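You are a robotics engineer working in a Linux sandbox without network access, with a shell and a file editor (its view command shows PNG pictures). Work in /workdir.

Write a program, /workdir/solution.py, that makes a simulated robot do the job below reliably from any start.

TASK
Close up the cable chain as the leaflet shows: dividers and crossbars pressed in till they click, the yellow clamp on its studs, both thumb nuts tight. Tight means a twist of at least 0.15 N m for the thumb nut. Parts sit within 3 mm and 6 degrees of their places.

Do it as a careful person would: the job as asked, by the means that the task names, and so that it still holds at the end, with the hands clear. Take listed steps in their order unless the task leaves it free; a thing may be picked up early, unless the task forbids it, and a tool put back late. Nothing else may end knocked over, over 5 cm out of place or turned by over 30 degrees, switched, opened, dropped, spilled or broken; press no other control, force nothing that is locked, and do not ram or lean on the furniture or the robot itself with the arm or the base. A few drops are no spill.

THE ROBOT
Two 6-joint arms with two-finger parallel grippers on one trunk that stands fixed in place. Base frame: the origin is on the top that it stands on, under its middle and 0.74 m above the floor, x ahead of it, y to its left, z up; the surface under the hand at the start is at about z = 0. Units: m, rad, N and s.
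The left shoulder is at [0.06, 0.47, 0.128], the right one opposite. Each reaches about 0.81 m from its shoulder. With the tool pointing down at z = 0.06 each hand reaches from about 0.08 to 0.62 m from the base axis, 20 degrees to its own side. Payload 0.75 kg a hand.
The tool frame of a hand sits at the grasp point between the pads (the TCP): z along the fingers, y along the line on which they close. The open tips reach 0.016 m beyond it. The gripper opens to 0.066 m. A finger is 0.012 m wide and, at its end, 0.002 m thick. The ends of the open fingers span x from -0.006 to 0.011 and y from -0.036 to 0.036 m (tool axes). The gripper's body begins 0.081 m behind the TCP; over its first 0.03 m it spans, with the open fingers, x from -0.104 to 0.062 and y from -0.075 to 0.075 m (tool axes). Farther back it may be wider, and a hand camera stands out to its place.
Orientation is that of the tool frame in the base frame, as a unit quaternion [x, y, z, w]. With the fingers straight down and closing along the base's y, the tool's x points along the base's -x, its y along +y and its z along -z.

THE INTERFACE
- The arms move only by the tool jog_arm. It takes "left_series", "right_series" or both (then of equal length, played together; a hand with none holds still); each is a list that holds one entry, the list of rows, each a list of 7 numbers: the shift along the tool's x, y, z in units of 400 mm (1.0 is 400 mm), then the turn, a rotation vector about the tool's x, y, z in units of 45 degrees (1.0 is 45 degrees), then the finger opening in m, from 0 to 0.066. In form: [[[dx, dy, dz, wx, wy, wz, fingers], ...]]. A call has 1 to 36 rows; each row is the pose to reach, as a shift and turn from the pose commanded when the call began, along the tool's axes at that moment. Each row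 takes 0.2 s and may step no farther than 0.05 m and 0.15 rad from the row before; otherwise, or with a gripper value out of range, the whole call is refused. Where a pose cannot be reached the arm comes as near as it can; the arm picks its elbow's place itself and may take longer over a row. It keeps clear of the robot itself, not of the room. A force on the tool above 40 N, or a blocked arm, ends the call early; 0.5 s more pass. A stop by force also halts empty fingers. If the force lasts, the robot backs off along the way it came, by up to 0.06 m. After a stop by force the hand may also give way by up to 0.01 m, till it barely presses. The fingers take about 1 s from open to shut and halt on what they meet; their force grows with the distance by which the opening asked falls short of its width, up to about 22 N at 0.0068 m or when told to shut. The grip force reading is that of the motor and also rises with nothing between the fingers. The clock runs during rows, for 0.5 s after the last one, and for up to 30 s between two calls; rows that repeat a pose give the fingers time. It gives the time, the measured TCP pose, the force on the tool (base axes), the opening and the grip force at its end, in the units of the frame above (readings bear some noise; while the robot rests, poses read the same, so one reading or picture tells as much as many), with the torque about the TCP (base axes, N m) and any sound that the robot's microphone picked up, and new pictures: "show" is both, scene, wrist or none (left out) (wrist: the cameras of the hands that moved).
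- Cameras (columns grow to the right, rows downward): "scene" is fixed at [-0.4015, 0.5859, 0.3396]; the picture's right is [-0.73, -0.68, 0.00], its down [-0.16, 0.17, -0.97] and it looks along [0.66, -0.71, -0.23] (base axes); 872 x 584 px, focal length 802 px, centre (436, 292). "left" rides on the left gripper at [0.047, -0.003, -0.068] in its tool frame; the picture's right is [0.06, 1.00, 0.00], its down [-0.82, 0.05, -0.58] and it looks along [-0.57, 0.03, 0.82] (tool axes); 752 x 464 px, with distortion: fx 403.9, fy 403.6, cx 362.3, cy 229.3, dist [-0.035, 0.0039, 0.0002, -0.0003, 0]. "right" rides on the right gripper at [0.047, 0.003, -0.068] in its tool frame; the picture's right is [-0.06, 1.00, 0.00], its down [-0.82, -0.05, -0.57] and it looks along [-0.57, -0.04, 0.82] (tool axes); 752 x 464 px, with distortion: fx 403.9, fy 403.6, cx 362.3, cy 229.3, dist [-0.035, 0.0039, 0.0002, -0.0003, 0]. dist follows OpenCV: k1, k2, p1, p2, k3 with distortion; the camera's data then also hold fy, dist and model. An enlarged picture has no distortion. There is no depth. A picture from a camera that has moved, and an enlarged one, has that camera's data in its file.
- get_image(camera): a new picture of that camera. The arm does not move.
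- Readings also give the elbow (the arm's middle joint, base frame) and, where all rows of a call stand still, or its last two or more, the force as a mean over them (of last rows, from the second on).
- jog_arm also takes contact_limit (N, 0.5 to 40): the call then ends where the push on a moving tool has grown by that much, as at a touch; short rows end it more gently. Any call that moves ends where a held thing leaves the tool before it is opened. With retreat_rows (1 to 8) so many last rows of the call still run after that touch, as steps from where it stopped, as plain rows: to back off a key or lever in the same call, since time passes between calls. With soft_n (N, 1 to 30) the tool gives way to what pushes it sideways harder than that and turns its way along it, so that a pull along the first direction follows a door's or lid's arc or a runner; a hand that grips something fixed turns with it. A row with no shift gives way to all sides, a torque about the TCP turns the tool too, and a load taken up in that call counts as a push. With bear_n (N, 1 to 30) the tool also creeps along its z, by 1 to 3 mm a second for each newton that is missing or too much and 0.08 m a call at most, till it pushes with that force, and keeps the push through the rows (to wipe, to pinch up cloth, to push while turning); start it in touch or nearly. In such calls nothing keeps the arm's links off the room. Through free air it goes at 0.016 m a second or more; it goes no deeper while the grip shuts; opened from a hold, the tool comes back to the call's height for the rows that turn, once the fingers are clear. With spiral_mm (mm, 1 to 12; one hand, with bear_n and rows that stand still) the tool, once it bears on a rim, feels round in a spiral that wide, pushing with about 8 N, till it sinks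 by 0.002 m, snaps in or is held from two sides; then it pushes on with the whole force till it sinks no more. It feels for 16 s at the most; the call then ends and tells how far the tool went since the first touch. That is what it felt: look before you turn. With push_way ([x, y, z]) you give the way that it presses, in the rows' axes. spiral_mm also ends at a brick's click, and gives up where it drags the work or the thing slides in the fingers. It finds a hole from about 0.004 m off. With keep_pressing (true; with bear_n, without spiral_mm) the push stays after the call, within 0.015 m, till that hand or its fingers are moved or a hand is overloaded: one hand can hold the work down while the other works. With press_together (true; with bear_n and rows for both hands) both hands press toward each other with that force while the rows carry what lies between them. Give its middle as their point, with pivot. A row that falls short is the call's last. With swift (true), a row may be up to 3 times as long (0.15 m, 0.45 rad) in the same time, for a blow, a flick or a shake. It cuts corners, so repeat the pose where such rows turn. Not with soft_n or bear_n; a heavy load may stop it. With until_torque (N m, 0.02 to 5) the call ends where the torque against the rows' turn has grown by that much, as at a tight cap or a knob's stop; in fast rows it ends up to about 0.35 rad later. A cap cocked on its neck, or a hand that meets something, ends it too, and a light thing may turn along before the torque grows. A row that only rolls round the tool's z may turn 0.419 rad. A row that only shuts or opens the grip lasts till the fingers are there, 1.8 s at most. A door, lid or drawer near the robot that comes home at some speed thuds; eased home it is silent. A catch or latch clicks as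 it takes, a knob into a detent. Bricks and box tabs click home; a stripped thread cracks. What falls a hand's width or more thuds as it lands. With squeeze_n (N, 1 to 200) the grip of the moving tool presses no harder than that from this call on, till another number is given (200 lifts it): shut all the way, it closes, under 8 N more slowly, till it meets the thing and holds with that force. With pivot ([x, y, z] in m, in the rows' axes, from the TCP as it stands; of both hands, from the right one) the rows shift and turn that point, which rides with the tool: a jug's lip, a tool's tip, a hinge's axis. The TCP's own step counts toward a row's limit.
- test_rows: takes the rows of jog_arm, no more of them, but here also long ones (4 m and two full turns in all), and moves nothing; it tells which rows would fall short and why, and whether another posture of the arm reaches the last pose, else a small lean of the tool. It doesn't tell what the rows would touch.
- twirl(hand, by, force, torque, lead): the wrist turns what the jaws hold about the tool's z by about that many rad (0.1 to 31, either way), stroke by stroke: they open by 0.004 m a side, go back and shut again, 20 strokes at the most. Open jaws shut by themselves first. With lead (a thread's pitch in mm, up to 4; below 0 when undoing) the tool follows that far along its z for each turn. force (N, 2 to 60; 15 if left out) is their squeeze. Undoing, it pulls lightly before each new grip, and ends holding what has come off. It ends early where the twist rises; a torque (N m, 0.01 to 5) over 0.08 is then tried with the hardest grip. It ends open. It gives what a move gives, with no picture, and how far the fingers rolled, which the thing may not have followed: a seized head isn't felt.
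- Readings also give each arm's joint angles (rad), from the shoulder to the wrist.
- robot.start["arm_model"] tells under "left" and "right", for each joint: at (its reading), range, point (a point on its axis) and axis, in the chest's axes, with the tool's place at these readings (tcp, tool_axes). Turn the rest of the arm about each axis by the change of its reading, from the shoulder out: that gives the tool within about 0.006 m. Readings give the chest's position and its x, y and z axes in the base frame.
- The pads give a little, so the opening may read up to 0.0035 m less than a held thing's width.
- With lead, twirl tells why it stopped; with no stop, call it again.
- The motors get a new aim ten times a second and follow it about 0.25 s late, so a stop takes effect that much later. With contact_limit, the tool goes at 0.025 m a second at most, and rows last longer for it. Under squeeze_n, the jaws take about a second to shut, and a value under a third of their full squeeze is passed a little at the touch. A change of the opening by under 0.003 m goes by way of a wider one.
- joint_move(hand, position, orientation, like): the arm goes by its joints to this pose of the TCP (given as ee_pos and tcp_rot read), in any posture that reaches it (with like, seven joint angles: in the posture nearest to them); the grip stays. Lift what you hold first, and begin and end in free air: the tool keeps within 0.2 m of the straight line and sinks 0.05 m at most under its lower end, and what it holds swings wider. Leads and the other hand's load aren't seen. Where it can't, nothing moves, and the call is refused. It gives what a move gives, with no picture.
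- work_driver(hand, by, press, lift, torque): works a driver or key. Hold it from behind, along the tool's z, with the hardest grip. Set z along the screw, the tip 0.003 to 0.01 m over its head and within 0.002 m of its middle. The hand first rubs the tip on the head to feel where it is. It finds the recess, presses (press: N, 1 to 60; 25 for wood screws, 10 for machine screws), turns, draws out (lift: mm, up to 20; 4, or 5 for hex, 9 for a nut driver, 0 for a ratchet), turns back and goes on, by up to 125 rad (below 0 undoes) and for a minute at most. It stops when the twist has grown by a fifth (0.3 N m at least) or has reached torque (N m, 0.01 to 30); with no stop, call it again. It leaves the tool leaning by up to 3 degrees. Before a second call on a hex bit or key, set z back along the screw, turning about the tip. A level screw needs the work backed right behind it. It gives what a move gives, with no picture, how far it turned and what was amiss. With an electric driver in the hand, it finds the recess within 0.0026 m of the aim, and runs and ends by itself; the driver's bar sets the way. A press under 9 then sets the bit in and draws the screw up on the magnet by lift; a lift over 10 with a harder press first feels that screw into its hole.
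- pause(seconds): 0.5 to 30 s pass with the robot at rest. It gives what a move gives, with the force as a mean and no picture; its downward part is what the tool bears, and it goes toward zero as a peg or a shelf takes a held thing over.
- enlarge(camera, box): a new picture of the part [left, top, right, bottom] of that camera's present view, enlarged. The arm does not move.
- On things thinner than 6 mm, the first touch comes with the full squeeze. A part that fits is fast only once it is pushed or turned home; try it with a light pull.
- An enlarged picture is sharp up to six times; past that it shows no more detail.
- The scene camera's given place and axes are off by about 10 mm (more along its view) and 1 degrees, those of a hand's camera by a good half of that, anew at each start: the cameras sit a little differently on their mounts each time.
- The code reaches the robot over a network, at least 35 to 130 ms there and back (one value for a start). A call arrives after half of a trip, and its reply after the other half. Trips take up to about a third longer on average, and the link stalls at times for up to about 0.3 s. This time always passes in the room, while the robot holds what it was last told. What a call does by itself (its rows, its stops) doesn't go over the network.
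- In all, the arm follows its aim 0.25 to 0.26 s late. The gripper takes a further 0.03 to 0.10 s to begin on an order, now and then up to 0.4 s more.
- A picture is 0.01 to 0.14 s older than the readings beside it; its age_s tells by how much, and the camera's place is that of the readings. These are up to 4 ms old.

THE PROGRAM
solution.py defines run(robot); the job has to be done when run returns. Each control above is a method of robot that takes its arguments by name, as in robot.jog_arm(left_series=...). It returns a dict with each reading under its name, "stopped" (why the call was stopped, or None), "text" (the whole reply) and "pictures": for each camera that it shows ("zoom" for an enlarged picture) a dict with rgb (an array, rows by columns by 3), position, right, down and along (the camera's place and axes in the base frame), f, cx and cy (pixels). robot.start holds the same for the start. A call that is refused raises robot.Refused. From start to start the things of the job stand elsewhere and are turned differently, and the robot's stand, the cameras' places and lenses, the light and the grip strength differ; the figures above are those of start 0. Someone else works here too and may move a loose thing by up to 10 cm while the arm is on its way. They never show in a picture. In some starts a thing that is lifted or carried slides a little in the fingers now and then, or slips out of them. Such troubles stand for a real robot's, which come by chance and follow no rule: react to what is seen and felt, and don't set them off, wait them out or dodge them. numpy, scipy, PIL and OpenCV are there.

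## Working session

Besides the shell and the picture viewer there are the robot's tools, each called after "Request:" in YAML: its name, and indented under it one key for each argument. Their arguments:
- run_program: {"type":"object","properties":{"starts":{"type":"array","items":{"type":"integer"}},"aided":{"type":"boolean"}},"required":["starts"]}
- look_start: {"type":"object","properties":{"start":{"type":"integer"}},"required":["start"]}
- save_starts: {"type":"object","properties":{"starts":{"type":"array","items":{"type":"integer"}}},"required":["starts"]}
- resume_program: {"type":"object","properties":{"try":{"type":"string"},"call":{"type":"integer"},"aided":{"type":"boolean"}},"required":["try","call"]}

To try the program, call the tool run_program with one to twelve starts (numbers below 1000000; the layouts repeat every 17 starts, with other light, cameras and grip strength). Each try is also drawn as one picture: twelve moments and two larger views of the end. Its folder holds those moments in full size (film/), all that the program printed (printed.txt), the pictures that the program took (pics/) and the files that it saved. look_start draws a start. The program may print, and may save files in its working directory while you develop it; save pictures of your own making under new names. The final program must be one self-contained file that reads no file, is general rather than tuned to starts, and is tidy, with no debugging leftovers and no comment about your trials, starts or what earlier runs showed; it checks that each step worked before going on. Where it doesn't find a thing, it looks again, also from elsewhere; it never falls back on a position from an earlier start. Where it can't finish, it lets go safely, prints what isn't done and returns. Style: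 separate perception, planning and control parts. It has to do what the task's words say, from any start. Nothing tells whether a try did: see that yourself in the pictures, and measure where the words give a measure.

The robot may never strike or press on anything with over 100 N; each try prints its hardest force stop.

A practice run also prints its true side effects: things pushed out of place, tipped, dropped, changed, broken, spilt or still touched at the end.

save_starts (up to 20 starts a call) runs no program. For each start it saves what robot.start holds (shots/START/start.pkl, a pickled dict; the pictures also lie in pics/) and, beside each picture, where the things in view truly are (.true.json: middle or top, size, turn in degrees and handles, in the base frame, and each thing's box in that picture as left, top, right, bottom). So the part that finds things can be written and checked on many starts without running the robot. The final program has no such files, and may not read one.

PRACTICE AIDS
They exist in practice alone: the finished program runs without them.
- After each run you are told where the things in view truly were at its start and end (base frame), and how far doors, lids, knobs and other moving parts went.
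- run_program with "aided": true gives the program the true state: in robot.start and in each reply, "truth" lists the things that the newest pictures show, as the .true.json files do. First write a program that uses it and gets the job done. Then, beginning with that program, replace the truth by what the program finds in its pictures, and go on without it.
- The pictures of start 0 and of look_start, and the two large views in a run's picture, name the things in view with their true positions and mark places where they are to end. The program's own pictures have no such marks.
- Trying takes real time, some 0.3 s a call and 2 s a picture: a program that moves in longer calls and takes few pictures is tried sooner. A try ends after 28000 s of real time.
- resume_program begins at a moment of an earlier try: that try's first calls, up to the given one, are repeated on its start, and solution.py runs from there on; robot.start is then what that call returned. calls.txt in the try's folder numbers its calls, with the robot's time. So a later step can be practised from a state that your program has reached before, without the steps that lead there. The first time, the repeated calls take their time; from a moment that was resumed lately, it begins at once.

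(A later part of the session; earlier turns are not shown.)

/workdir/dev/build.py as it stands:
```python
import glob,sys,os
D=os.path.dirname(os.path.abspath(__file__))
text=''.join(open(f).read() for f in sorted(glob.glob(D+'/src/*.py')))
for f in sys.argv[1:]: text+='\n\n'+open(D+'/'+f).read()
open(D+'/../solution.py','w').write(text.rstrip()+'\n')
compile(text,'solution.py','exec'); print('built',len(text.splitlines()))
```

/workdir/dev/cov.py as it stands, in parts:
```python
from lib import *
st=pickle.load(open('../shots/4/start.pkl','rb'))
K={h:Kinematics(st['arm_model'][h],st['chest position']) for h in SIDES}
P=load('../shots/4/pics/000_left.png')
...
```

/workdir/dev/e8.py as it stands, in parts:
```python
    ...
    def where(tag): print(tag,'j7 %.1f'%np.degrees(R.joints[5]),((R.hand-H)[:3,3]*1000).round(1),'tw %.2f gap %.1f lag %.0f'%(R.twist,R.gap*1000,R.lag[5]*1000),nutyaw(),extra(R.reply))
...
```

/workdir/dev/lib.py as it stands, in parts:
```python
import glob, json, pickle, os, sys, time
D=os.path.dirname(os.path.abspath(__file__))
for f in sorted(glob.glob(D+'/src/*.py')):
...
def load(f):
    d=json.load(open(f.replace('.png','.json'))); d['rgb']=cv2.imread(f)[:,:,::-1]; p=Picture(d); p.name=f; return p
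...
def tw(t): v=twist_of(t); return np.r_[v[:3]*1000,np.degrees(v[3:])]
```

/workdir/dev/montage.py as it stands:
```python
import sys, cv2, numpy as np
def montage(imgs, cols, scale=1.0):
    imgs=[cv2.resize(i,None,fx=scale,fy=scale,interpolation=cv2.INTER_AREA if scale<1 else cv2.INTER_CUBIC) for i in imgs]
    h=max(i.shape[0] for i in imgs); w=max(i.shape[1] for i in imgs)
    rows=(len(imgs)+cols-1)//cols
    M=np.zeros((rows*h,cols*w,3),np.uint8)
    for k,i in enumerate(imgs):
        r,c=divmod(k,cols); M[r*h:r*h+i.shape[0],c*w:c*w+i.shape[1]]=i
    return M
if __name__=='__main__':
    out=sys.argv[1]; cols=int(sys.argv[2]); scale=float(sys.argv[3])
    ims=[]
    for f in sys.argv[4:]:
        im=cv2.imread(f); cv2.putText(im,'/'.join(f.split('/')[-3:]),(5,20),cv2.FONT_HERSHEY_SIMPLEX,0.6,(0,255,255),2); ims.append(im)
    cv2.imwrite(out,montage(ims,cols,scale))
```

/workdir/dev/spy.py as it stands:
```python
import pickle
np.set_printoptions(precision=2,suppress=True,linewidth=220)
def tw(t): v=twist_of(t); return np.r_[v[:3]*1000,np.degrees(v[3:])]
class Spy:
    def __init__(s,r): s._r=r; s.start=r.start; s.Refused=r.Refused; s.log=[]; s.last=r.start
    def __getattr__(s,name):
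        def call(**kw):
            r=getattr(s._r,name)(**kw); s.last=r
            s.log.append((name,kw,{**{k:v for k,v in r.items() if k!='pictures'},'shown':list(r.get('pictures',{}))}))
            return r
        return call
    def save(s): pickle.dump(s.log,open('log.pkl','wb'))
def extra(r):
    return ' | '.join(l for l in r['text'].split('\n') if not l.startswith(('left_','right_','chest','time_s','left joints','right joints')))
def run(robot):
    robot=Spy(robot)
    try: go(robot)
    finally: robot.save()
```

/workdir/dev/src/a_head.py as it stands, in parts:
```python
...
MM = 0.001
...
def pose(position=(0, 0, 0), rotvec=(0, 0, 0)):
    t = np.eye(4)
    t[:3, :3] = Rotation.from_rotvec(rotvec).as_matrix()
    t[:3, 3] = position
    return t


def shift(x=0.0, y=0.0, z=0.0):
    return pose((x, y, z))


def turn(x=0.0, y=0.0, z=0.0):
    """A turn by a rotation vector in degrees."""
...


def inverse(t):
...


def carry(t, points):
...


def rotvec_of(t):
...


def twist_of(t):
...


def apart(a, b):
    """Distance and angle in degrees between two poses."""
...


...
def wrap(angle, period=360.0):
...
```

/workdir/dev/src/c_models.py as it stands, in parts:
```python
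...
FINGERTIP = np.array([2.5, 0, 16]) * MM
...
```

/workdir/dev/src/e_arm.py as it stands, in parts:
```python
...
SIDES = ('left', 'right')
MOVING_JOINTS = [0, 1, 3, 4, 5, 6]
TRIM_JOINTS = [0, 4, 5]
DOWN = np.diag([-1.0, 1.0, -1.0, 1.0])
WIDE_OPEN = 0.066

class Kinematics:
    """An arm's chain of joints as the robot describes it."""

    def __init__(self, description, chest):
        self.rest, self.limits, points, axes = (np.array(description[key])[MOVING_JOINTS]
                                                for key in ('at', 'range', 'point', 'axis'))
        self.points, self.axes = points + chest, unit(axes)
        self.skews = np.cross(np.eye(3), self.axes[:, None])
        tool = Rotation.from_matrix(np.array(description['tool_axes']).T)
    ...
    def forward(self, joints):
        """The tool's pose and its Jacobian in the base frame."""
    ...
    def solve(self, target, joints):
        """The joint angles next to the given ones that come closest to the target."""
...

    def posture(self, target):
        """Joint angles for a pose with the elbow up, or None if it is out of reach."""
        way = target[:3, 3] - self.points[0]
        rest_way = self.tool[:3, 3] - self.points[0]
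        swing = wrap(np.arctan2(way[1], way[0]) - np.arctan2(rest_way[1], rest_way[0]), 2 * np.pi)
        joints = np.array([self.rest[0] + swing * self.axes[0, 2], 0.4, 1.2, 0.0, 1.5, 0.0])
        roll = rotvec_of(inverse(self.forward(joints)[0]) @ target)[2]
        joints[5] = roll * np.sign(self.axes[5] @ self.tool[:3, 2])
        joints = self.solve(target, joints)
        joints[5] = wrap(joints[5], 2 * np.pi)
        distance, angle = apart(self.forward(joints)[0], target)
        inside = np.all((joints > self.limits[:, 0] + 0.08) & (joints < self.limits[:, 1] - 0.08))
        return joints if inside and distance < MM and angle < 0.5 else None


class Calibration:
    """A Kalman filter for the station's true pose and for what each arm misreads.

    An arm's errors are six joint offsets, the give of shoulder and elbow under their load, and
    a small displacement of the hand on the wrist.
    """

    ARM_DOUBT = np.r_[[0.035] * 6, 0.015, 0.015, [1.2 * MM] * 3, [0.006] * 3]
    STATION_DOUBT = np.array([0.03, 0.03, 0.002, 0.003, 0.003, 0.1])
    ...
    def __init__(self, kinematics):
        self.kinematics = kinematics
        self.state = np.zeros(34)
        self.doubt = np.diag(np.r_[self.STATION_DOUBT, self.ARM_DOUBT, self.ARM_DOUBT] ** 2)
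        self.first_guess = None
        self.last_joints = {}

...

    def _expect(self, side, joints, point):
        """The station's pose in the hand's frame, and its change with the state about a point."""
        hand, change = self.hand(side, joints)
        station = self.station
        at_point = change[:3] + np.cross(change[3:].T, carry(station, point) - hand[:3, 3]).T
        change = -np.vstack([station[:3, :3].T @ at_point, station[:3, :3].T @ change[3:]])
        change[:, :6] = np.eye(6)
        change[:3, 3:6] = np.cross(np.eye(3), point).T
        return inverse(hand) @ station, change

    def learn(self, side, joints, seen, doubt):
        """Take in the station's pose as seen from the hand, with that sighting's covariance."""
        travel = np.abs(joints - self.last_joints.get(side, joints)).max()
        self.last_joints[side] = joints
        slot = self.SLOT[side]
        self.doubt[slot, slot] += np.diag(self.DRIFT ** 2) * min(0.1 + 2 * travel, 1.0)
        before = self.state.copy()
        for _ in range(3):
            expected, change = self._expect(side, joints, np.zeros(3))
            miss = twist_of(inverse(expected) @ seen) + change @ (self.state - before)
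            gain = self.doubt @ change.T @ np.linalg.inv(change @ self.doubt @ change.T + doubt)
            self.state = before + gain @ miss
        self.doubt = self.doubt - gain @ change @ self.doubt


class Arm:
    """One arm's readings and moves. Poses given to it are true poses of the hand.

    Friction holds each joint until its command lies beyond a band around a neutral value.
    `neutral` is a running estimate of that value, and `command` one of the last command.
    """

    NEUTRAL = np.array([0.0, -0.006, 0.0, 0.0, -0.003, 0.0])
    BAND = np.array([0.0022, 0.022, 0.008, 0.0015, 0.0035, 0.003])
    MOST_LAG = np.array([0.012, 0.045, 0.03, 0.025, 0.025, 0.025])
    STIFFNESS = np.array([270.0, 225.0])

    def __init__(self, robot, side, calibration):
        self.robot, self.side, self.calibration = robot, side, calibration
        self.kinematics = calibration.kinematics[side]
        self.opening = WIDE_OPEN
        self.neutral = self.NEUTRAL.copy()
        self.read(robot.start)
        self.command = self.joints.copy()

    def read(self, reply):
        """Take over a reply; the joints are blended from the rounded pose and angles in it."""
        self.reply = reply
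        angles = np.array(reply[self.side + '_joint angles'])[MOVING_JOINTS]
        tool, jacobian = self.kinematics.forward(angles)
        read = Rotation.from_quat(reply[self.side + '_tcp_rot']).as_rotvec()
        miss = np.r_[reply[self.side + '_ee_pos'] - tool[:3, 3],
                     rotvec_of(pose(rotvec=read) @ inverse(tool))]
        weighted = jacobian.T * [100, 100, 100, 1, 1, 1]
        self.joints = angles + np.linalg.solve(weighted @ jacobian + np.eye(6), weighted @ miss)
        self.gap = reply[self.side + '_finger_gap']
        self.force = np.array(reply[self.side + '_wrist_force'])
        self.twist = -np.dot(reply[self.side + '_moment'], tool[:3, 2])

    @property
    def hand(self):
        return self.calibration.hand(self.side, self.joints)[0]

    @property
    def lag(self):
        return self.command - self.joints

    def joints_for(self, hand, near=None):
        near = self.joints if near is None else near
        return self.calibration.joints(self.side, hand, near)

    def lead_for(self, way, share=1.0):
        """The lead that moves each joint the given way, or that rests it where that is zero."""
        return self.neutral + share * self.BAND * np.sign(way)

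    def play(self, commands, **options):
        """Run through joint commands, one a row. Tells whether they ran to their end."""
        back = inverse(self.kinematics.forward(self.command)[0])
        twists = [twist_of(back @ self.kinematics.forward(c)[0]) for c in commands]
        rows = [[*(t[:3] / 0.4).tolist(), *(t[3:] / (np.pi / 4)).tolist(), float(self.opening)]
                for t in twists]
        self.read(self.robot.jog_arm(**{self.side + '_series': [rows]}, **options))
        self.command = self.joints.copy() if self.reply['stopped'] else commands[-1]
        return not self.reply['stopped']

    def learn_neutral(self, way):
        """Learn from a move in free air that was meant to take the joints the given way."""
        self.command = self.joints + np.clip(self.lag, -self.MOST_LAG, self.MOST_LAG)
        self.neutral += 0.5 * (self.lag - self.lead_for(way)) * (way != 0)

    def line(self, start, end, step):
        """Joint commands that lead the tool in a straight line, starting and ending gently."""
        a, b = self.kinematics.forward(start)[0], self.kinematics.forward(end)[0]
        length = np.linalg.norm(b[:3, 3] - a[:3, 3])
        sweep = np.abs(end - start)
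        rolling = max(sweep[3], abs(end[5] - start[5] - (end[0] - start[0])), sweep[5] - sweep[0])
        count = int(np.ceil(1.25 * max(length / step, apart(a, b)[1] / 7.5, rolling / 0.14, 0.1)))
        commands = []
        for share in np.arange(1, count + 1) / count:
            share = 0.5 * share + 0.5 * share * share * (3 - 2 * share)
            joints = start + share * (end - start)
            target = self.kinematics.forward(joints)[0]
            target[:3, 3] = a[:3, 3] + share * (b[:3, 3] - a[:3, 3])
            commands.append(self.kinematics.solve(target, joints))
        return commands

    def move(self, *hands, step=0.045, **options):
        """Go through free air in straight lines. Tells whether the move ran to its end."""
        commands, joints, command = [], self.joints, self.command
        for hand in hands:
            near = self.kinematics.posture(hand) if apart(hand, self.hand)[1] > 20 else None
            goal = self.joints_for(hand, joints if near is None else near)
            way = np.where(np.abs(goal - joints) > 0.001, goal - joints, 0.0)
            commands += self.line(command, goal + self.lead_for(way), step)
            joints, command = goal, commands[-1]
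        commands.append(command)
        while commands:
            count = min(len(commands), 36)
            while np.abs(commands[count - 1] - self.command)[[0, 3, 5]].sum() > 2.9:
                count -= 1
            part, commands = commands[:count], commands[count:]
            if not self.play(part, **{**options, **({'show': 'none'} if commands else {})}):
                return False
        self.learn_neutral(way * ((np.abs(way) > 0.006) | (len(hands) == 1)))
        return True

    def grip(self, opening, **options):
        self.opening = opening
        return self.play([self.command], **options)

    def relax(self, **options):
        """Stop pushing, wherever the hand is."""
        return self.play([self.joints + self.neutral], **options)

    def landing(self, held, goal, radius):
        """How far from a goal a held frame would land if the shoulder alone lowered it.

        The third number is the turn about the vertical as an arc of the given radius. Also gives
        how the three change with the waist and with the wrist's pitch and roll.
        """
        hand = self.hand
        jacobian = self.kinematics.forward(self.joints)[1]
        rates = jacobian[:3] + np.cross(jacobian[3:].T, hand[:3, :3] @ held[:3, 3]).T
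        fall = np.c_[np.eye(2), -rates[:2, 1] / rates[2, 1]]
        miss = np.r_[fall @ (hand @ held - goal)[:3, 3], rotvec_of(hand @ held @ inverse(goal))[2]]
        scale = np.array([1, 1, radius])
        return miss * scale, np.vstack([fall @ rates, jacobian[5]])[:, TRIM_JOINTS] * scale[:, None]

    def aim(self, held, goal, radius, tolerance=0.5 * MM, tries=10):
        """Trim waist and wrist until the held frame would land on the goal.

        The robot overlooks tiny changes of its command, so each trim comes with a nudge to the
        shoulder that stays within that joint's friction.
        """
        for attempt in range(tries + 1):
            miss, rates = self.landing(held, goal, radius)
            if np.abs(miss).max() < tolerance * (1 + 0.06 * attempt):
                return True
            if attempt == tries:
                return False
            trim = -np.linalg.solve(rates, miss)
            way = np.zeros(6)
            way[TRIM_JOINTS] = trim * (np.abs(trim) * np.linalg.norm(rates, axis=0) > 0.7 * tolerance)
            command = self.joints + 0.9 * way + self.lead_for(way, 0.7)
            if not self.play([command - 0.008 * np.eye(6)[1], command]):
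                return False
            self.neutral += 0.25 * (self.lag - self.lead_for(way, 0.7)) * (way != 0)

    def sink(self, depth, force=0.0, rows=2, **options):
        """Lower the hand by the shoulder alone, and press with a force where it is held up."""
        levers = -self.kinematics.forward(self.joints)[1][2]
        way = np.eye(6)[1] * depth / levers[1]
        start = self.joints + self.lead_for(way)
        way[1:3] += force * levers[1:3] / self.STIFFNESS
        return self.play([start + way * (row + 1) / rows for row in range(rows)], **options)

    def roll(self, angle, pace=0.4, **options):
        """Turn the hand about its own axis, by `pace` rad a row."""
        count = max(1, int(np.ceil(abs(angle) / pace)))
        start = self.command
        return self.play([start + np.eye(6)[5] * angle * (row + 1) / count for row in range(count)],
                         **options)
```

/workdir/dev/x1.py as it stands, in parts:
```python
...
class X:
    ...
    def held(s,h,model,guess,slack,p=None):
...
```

```bash
cd /workdir/dev; cp -r src src_old; python3 - <<'E'
s=open('src/e_arm.py').read()
head=s[:s.index('class Arm:')]
head=head.replace("""        self.first_guess = None
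""","""        self.first_guess = np.eye(4)
""")
head=head.replace('''    def _expect(self, side, joints, point):
        """The station's pose in the hand's frame, and its change with the state about a point."""
        hand, change = self.hand(side, joints)
        station = self.station
        at_point = change[:3] + np.cross(change[3:].T, carry(station, point) - hand[:3, 3]).T
        change = -np.vstack([station[:3, :3].T @ at_point, station[:3, :3].T @ change[3:]])
        change[:, :6] = np.eye(6)
        change[:3, 3:6] = np.cross(np.eye(3), point).T
        return inverse(hand) @ station, change
''','''    def _expect(self, side, joints):
        """The station's pose in the hand's frame, and how that changes with the state."""
        hand, change = self.hand(side, joints)
        station = self.station
        at_station = change[:3] + np.cross(change[3:].T, (station - hand)[:3, 3]).T
        change = -np.vstack([station[:3, :3].T @ at_station, station[:3, :3].T @ change[3:]])
        change[:, :6] = np.eye(6)
        return inverse(hand) @ station, change
''').replace("self._expect(side, joints, np.zeros(3))","self._expect(side, joints)")
head=head.replace('''class Kinematics:''','''class Mishap(Exception):
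    """A step did not go as planned."""


class Kinematics:''')
arm='''class Arm:
    """One arm's readings and moves. Its poses are true poses of the hand in the station's frame.

    Friction holds each joint until its command lies beyond a band around a neutral value.
    `neutral` is a running estimate of that value, and `command` one of the last command.
    """

    NEUTRAL = np.array([0.0, -0.006, 0.0, 0.0, -0.003, 0.0])
    BAND = np.array([0.0022, 0.022, 0.008, 0.0015, 0.0035, 0.003])
    MOST_LAG = np.array([0.012, 0.045, 0.03, 0.025, 0.025, 0.025])
    STIFFNESS = np.array([270.0, 225.0])

    def __init__(self, robot, side, calibration):
        self.robot, self.side, self.calibration = robot, side, calibration
        self.kinematics = calibration.kinematics[side]
        self.opening = WIDE_OPEN
        self.neutral = self.NEUTRAL.copy()
        self.clicks = 0
        self.read(robot.start)
        self.command = self.joints.copy()

    def read(self, reply):
        """Take over a reply; the joints are blended from the rounded pose and angles in it."""
        self.reply = reply
        angles = np.array(reply[self.side + '_joint angles'])[MOVING_JOINTS]
        tool, jacobian = self.kinematics.forward(angles)
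        read = Rotation.from_quat(reply[self.side + '_tcp_rot']).as_rotvec()
        miss = np.r_[reply[self.side + '_ee_pos'] - tool[:3, 3],
                     rotvec_of(pose(rotvec=read) @ inverse(tool))]
        weighted = jacobian.T * [100, 100, 100, 1, 1, 1]
        self.joints = angles + np.linalg.solve(weighted @ jacobian + np.eye(6), weighted @ miss)
        self.gap = reply[self.side + '_finger_gap']
        self.twist = -np.dot(reply[self.side + '_moment'], tool[:3, 2])
        self.clicks += 'snap' in reply['text']

    def hand_at(self, joints):
        return inverse(self.calibration.station) @ self.calibration.hand(self.side, joints)[0]

    @property
    def hand(self):
        return self.hand_at(self.joints)

    @property
    def shoulder(self):
        return carry(inverse(self.calibration.station), self.kinematics.points[1])

    @property
    def lag(self):
        return self.command - self.joints

    def posture(self, hand):
        """The joint readings at which the hand has this pose, or None if it is out of reach."""
        hand = self.calibration.station @ hand
        joints = self.calibration.joints(self.side, hand, self.kinematics.rough_posture(hand))
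        distance, angle = apart(self.calibration.hand(self.side, joints)[0], hand)
        limits = self.kinematics.limits
        inside = np.all((joints > limits[:, 0] + 0.08) & (joints < limits[:, 1] - 0.08))
        return joints if inside and distance < MM and angle < 0.5 else None

    def lead_for(self, way, share=1.0):
        """The lead that moves each joint the given way, or that rests it where that is zero."""
        return self.neutral + share * self.BAND * np.sign(way)

    def _rows(self, commands):
        """The commands with more put in between wherever a step is too long for one row."""
        rows, before = [], self.command
        for command in commands:
            distance, angle = apart(*(self.kinematics.forward(c)[0] for c in (before, command)))
            only_rolls = np.abs(command - before)[:5].max() < 1e-9
            count = 1 + int(max(distance / 0.049, angle / (23.5 if only_rolls else 8.4)))
            rows += list(np.linspace(before, command, count + 1)[1:])
            before = command
        return rows

    def play(self, commands, **options):
        """Run through joint commands, one a row. Tells whether they ran to their end."""
        commands = self._rows(commands)
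        for first in range(0, len(commands), 36):
            part = commands[first:first + 36]
            back = inverse(self.kinematics.forward(self.command)[0])
            twists = [twist_of(back @ self.kinematics.forward(c)[0]) for c in part]
            rows = [[*(t[:3] / 0.4).tolist(), *(t[3:] / (np.pi / 4)).tolist(), float(self.opening)]
                    for t in twists]
            self.read(self.robot.jog_arm(**{self.side + '_series': [rows]}, **options))
            self.command = self.joints.copy() if self.reply['stopped'] else part[-1]
            if self.reply['stopped']:
                return False
        return True

    def must_play(self, commands):
        if not self.play(commands):
            raise Mishap(f'{self.side} arm stopped: {self.reply["stopped"]}')

    def line(self, start, end, step):
        """Joint commands that lead the tool in a straight line, starting and ending gently."""
        a, b = self.kinematics.forward(start)[0], self.kinematics.forward(end)[0]
        length = np.linalg.norm(b[:3, 3] - a[:3, 3])
        sweep = np.abs(end - start)
        rolling = max(sweep[3], abs(end[5] - start[5] - (end[0] - start[0])), sweep[5] - sweep[0])
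        count = int(np.ceil(1.25 * max(length / step, apart(a, b)[1] / 7.5, rolling / 0.14, 0.1)))
        commands = []
        for share in np.arange(1, count + 1) / count:
            share = 0.5 * share + 0.5 * share * share * (3 - 2 * share)
            joints = start + share * (end - start)
            target = self.kinematics.forward(joints)[0]
            target[:3, 3] = a[:3, 3] + share * (b[:3, 3] - a[:3, 3])
            commands.append(self.kinematics.solve(target, joints))
        return commands

    def move(self, *hands, step=0.045):
        """Go through free air in straight lines, and learn the joints' neutral values from it."""
        commands, joints, command, before = [], self.joints, self.command, self.hand
        for hand in hands:
            distance, angle = apart(before, hand)
            goal = (self.calibration.joints(self.side, self.calibration.station @ hand, joints)
                    if distance < 0.03 and angle < 10 else self.posture(hand))
            if goal is None:
                raise Mishap(f'{self.side} arm cannot reach its goal')
            way = np.where(np.abs(goal - joints) > 0.001, goal - joints, 0.0)
            commands += self.line(command, goal + self.lead_for(way), step)
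            joints, command, before = goal, commands[-1], hand
        self.must_play(commands + [command])
        way *= (np.abs(way) > 0.006) | (len(hands) == 1)
        self.command = self.joints + np.clip(self.lag, -self.MOST_LAG, self.MOST_LAG)
        self.neutral += 0.5 * (self.lag - self.lead_for(way)) * (way != 0)

    def grip(self, opening):
        self.opening = opening
        self.must_play([self.command])

    def relax(self):
        """Stop pushing, wherever the hand is."""
        self.must_play([self.joints + self.neutral])

    def landing(self, held, goal, radius):
        """How far from a goal a held frame would land if the shoulder alone lowered it.

        The third number is the turn about the vertical as an arc of the given radius. Also gives
        how the three change with the waist and with the wrist's pitch and roll.
        """
        hand, goal = self.calibration.station @ self.hand, self.calibration.station @ goal
        jacobian = self.kinematics.forward(self.joints)[1]
        rates = jacobian[:3] + np.cross(jacobian[3:].T, hand[:3, :3] @ held[:3, 3]).T
        fall = np.c_[np.eye(2), -rates[:2, 1] / rates[2, 1]]
        miss = np.r_[fall @ (hand @ held - goal)[:3, 3], rotvec_of(hand @ held @ inverse(goal))[2]]
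        scale = np.array([1, 1, radius])
        return miss * scale, np.vstack([fall @ rates, jacobian[5]])[:, TRIM_JOINTS] * scale[:, None]

    def aim(self, held, goal, radius, tolerance=0.5 * MM, tries=10):
        """Trim waist and wrist until the held frame would land on the goal.

        The robot overlooks tiny changes of its command, so each trim comes with a nudge to the
        shoulder that stays within that joint's friction.
        """
        for attempt in range(tries):
            miss, rates = self.landing(held, goal, radius)
            if np.abs(miss).max() < tolerance * (1 + 0.06 * attempt):
                return
            trim = -np.linalg.solve(rates, miss)
            way = np.zeros(6)
            way[TRIM_JOINTS] = trim * (np.abs(trim) * np.linalg.norm(rates, axis=0) > 0.7 * tolerance)
            command = self.joints + 0.9 * way + self.lead_for(way, 0.7)
            self.must_play([command - 0.008 * np.eye(6)[1], command])
            self.neutral += 0.25 * (self.lag - self.lead_for(way, 0.7)) * (way != 0)

    def sink(self, depth, force=0.0):
        """Lower the hand by the shoulder alone, and press with a force where it is held up."""
        levers = -self.kinematics.forward(self.joints)[1][2]
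        way = np.eye(6)[1] * max(depth, 0.3 * MM) / levers[1]
        start = self.joints + self.lead_for(way)
        way[1:3] += force * levers[1:3] / self.STIFFNESS
        self.must_play([start + way / 2, start + way])

    def roll(self, angle, pace=0.4, **options):
        """Turn the hand about its own axis, by `pace` rad a row. Tells whether it went all the way."""
        count = max(1, int(np.ceil(abs(angle) / pace)))
        end = self.command + np.eye(6)[5] * angle
        return self.play(np.linspace(self.command, end, count + 1)[1:], **options)
'''
a=head.index('    def posture(self, target):'); b=head.index('class Calibration:')
head=head[:a]+'''    def rough_posture(self, target):
        """Joint angles with the elbow up from which to solve for a pose."""
        way = target[:3, 3] - self.points[0]
        rest_way = self.tool[:3, 3] - self.points[0]
        swing = wrap(np.arctan2(way[1], way[0]) - np.arctan2(rest_way[1], rest_way[0]), 2 * np.pi)
        joints = np.array([self.rest[0] + swing * self.axes[0, 2], 0.4, 1.2, 0.0, 1.5, 0.0])
        roll = rotvec_of(inverse(self.forward(joints)[0]) @ target)[2]
        joints[5] = roll * np.sign(self.axes[5] @ self.tool[:3, 2])
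        return joints


'''+head[b:]
open('src/e_arm.py','w').write(head+arm)
E
cat > s1.py <<'E'
def hp(x,y,z,yaw,lean): return shift(x*MM,y*MM,z*MM)@turn(z=yaw)@DOWN@turn(y=lean)@shift(*-FINGERTIP)
VIEWS=[(330,270,250,90,20),(330,420,250,30,0),(170,100,230,0,20),(310,340,250,-90,20),(220,230,250,-135,20),(340,130,190,-180,15)]
def go(robot):
    st=robot.start
    cal=Calibration({h:Kinematics(st['arm_model'][h],st['chest position']) for h in SIDES})
    A={h:Arm(robot,h,cal) for h in SIDES}; out=[]
    A['right'].move(hp(300,-420,220,0,0))
    for h,s in (('left',1),('right',-1)):
        for x,y,z,yaw,lean in VIEWS:
            A[h].move(hp(x,s*y,z,s*yaw,lean)); r=robot.get_image(camera=h)
            out.append(dict(side=h,joints=A[h].joints,gap=A[h].gap,keys=list(r)))
            print(h,A[h].joints,tw(inverse(hp(x,s*y,z,s*yaw,lean))@A[h].hand),A[h].reply['time_s'],extra(A[h].reply))
        A[h].move(hp(300,s*420,220,s*-45,0))
    print(r['text'], list(r))
    pickle.dump(out,open('views.pkl','wb'))
E
python3 - <<'E'
import os
os.chdir('/workdir/dev')
exec(open('lib.py').read().replace("os.path.dirname(os.path.abspath(__file__))","'/workdir/dev'"))
exec(open('s1.py').read())
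st=pickle.load(open('../shots/4/start.pkl','rb'))
class R: start=st
cal=Calibration({h:Kinematics(st['arm_model'][h],st['chest position']) for h in SIDES})
A={h:Arm(R,h,cal) for h in SIDES}
for h,s in (('left',1),('right',-1)):
    for x,y,z,yaw,lean in VIEWS:
        t=time.time(); print(h,A[h].posture(hp(x,s*y,z,s*yaw,lean)),round(time.time()-t,4))
E
```

```text
left [ 0.43 -0.2   1.72  0.32  1.48  2.  ] 0.0032
left [ 0.18 -0.27  1.73  0.    1.68  0.7 ] 0.0032
left [1.1  0.19 1.31 0.32 1.79 1.15] 0.003
left [ 0.69 -0.12  1.62 -0.28  1.85 -0.93] 0.0032
left [ 1.23 -0.15  1.66 -0.32  1.77 -1.18] 0.003
left [ 0.99  0.16  1.47 -0.22  1.37 -2.12] 0.0028
right [ 0.43 -0.2   1.72  0.32  1.48  2.  ] 0.003
right [ 0.18 -0.27  1.73  0.    1.68  0.7 ] 0.0029
right [1.1  0.19 1.31 0.32 1.79 1.15] 0.0028
right [ 0.69 -0.12  1.62 -0.28  1.85 -0.93] 0.0029
right [ 1.22 -0.15  1.66 -0.32  1.77 -1.18] 0.0028
right [ 0.99  0.16  1.47 -0.22  1.37 -2.12] 0.0026
```

```bash
cd /workdir/dev; python3 build.py spy.py s1.py
```

```text
built 806
```

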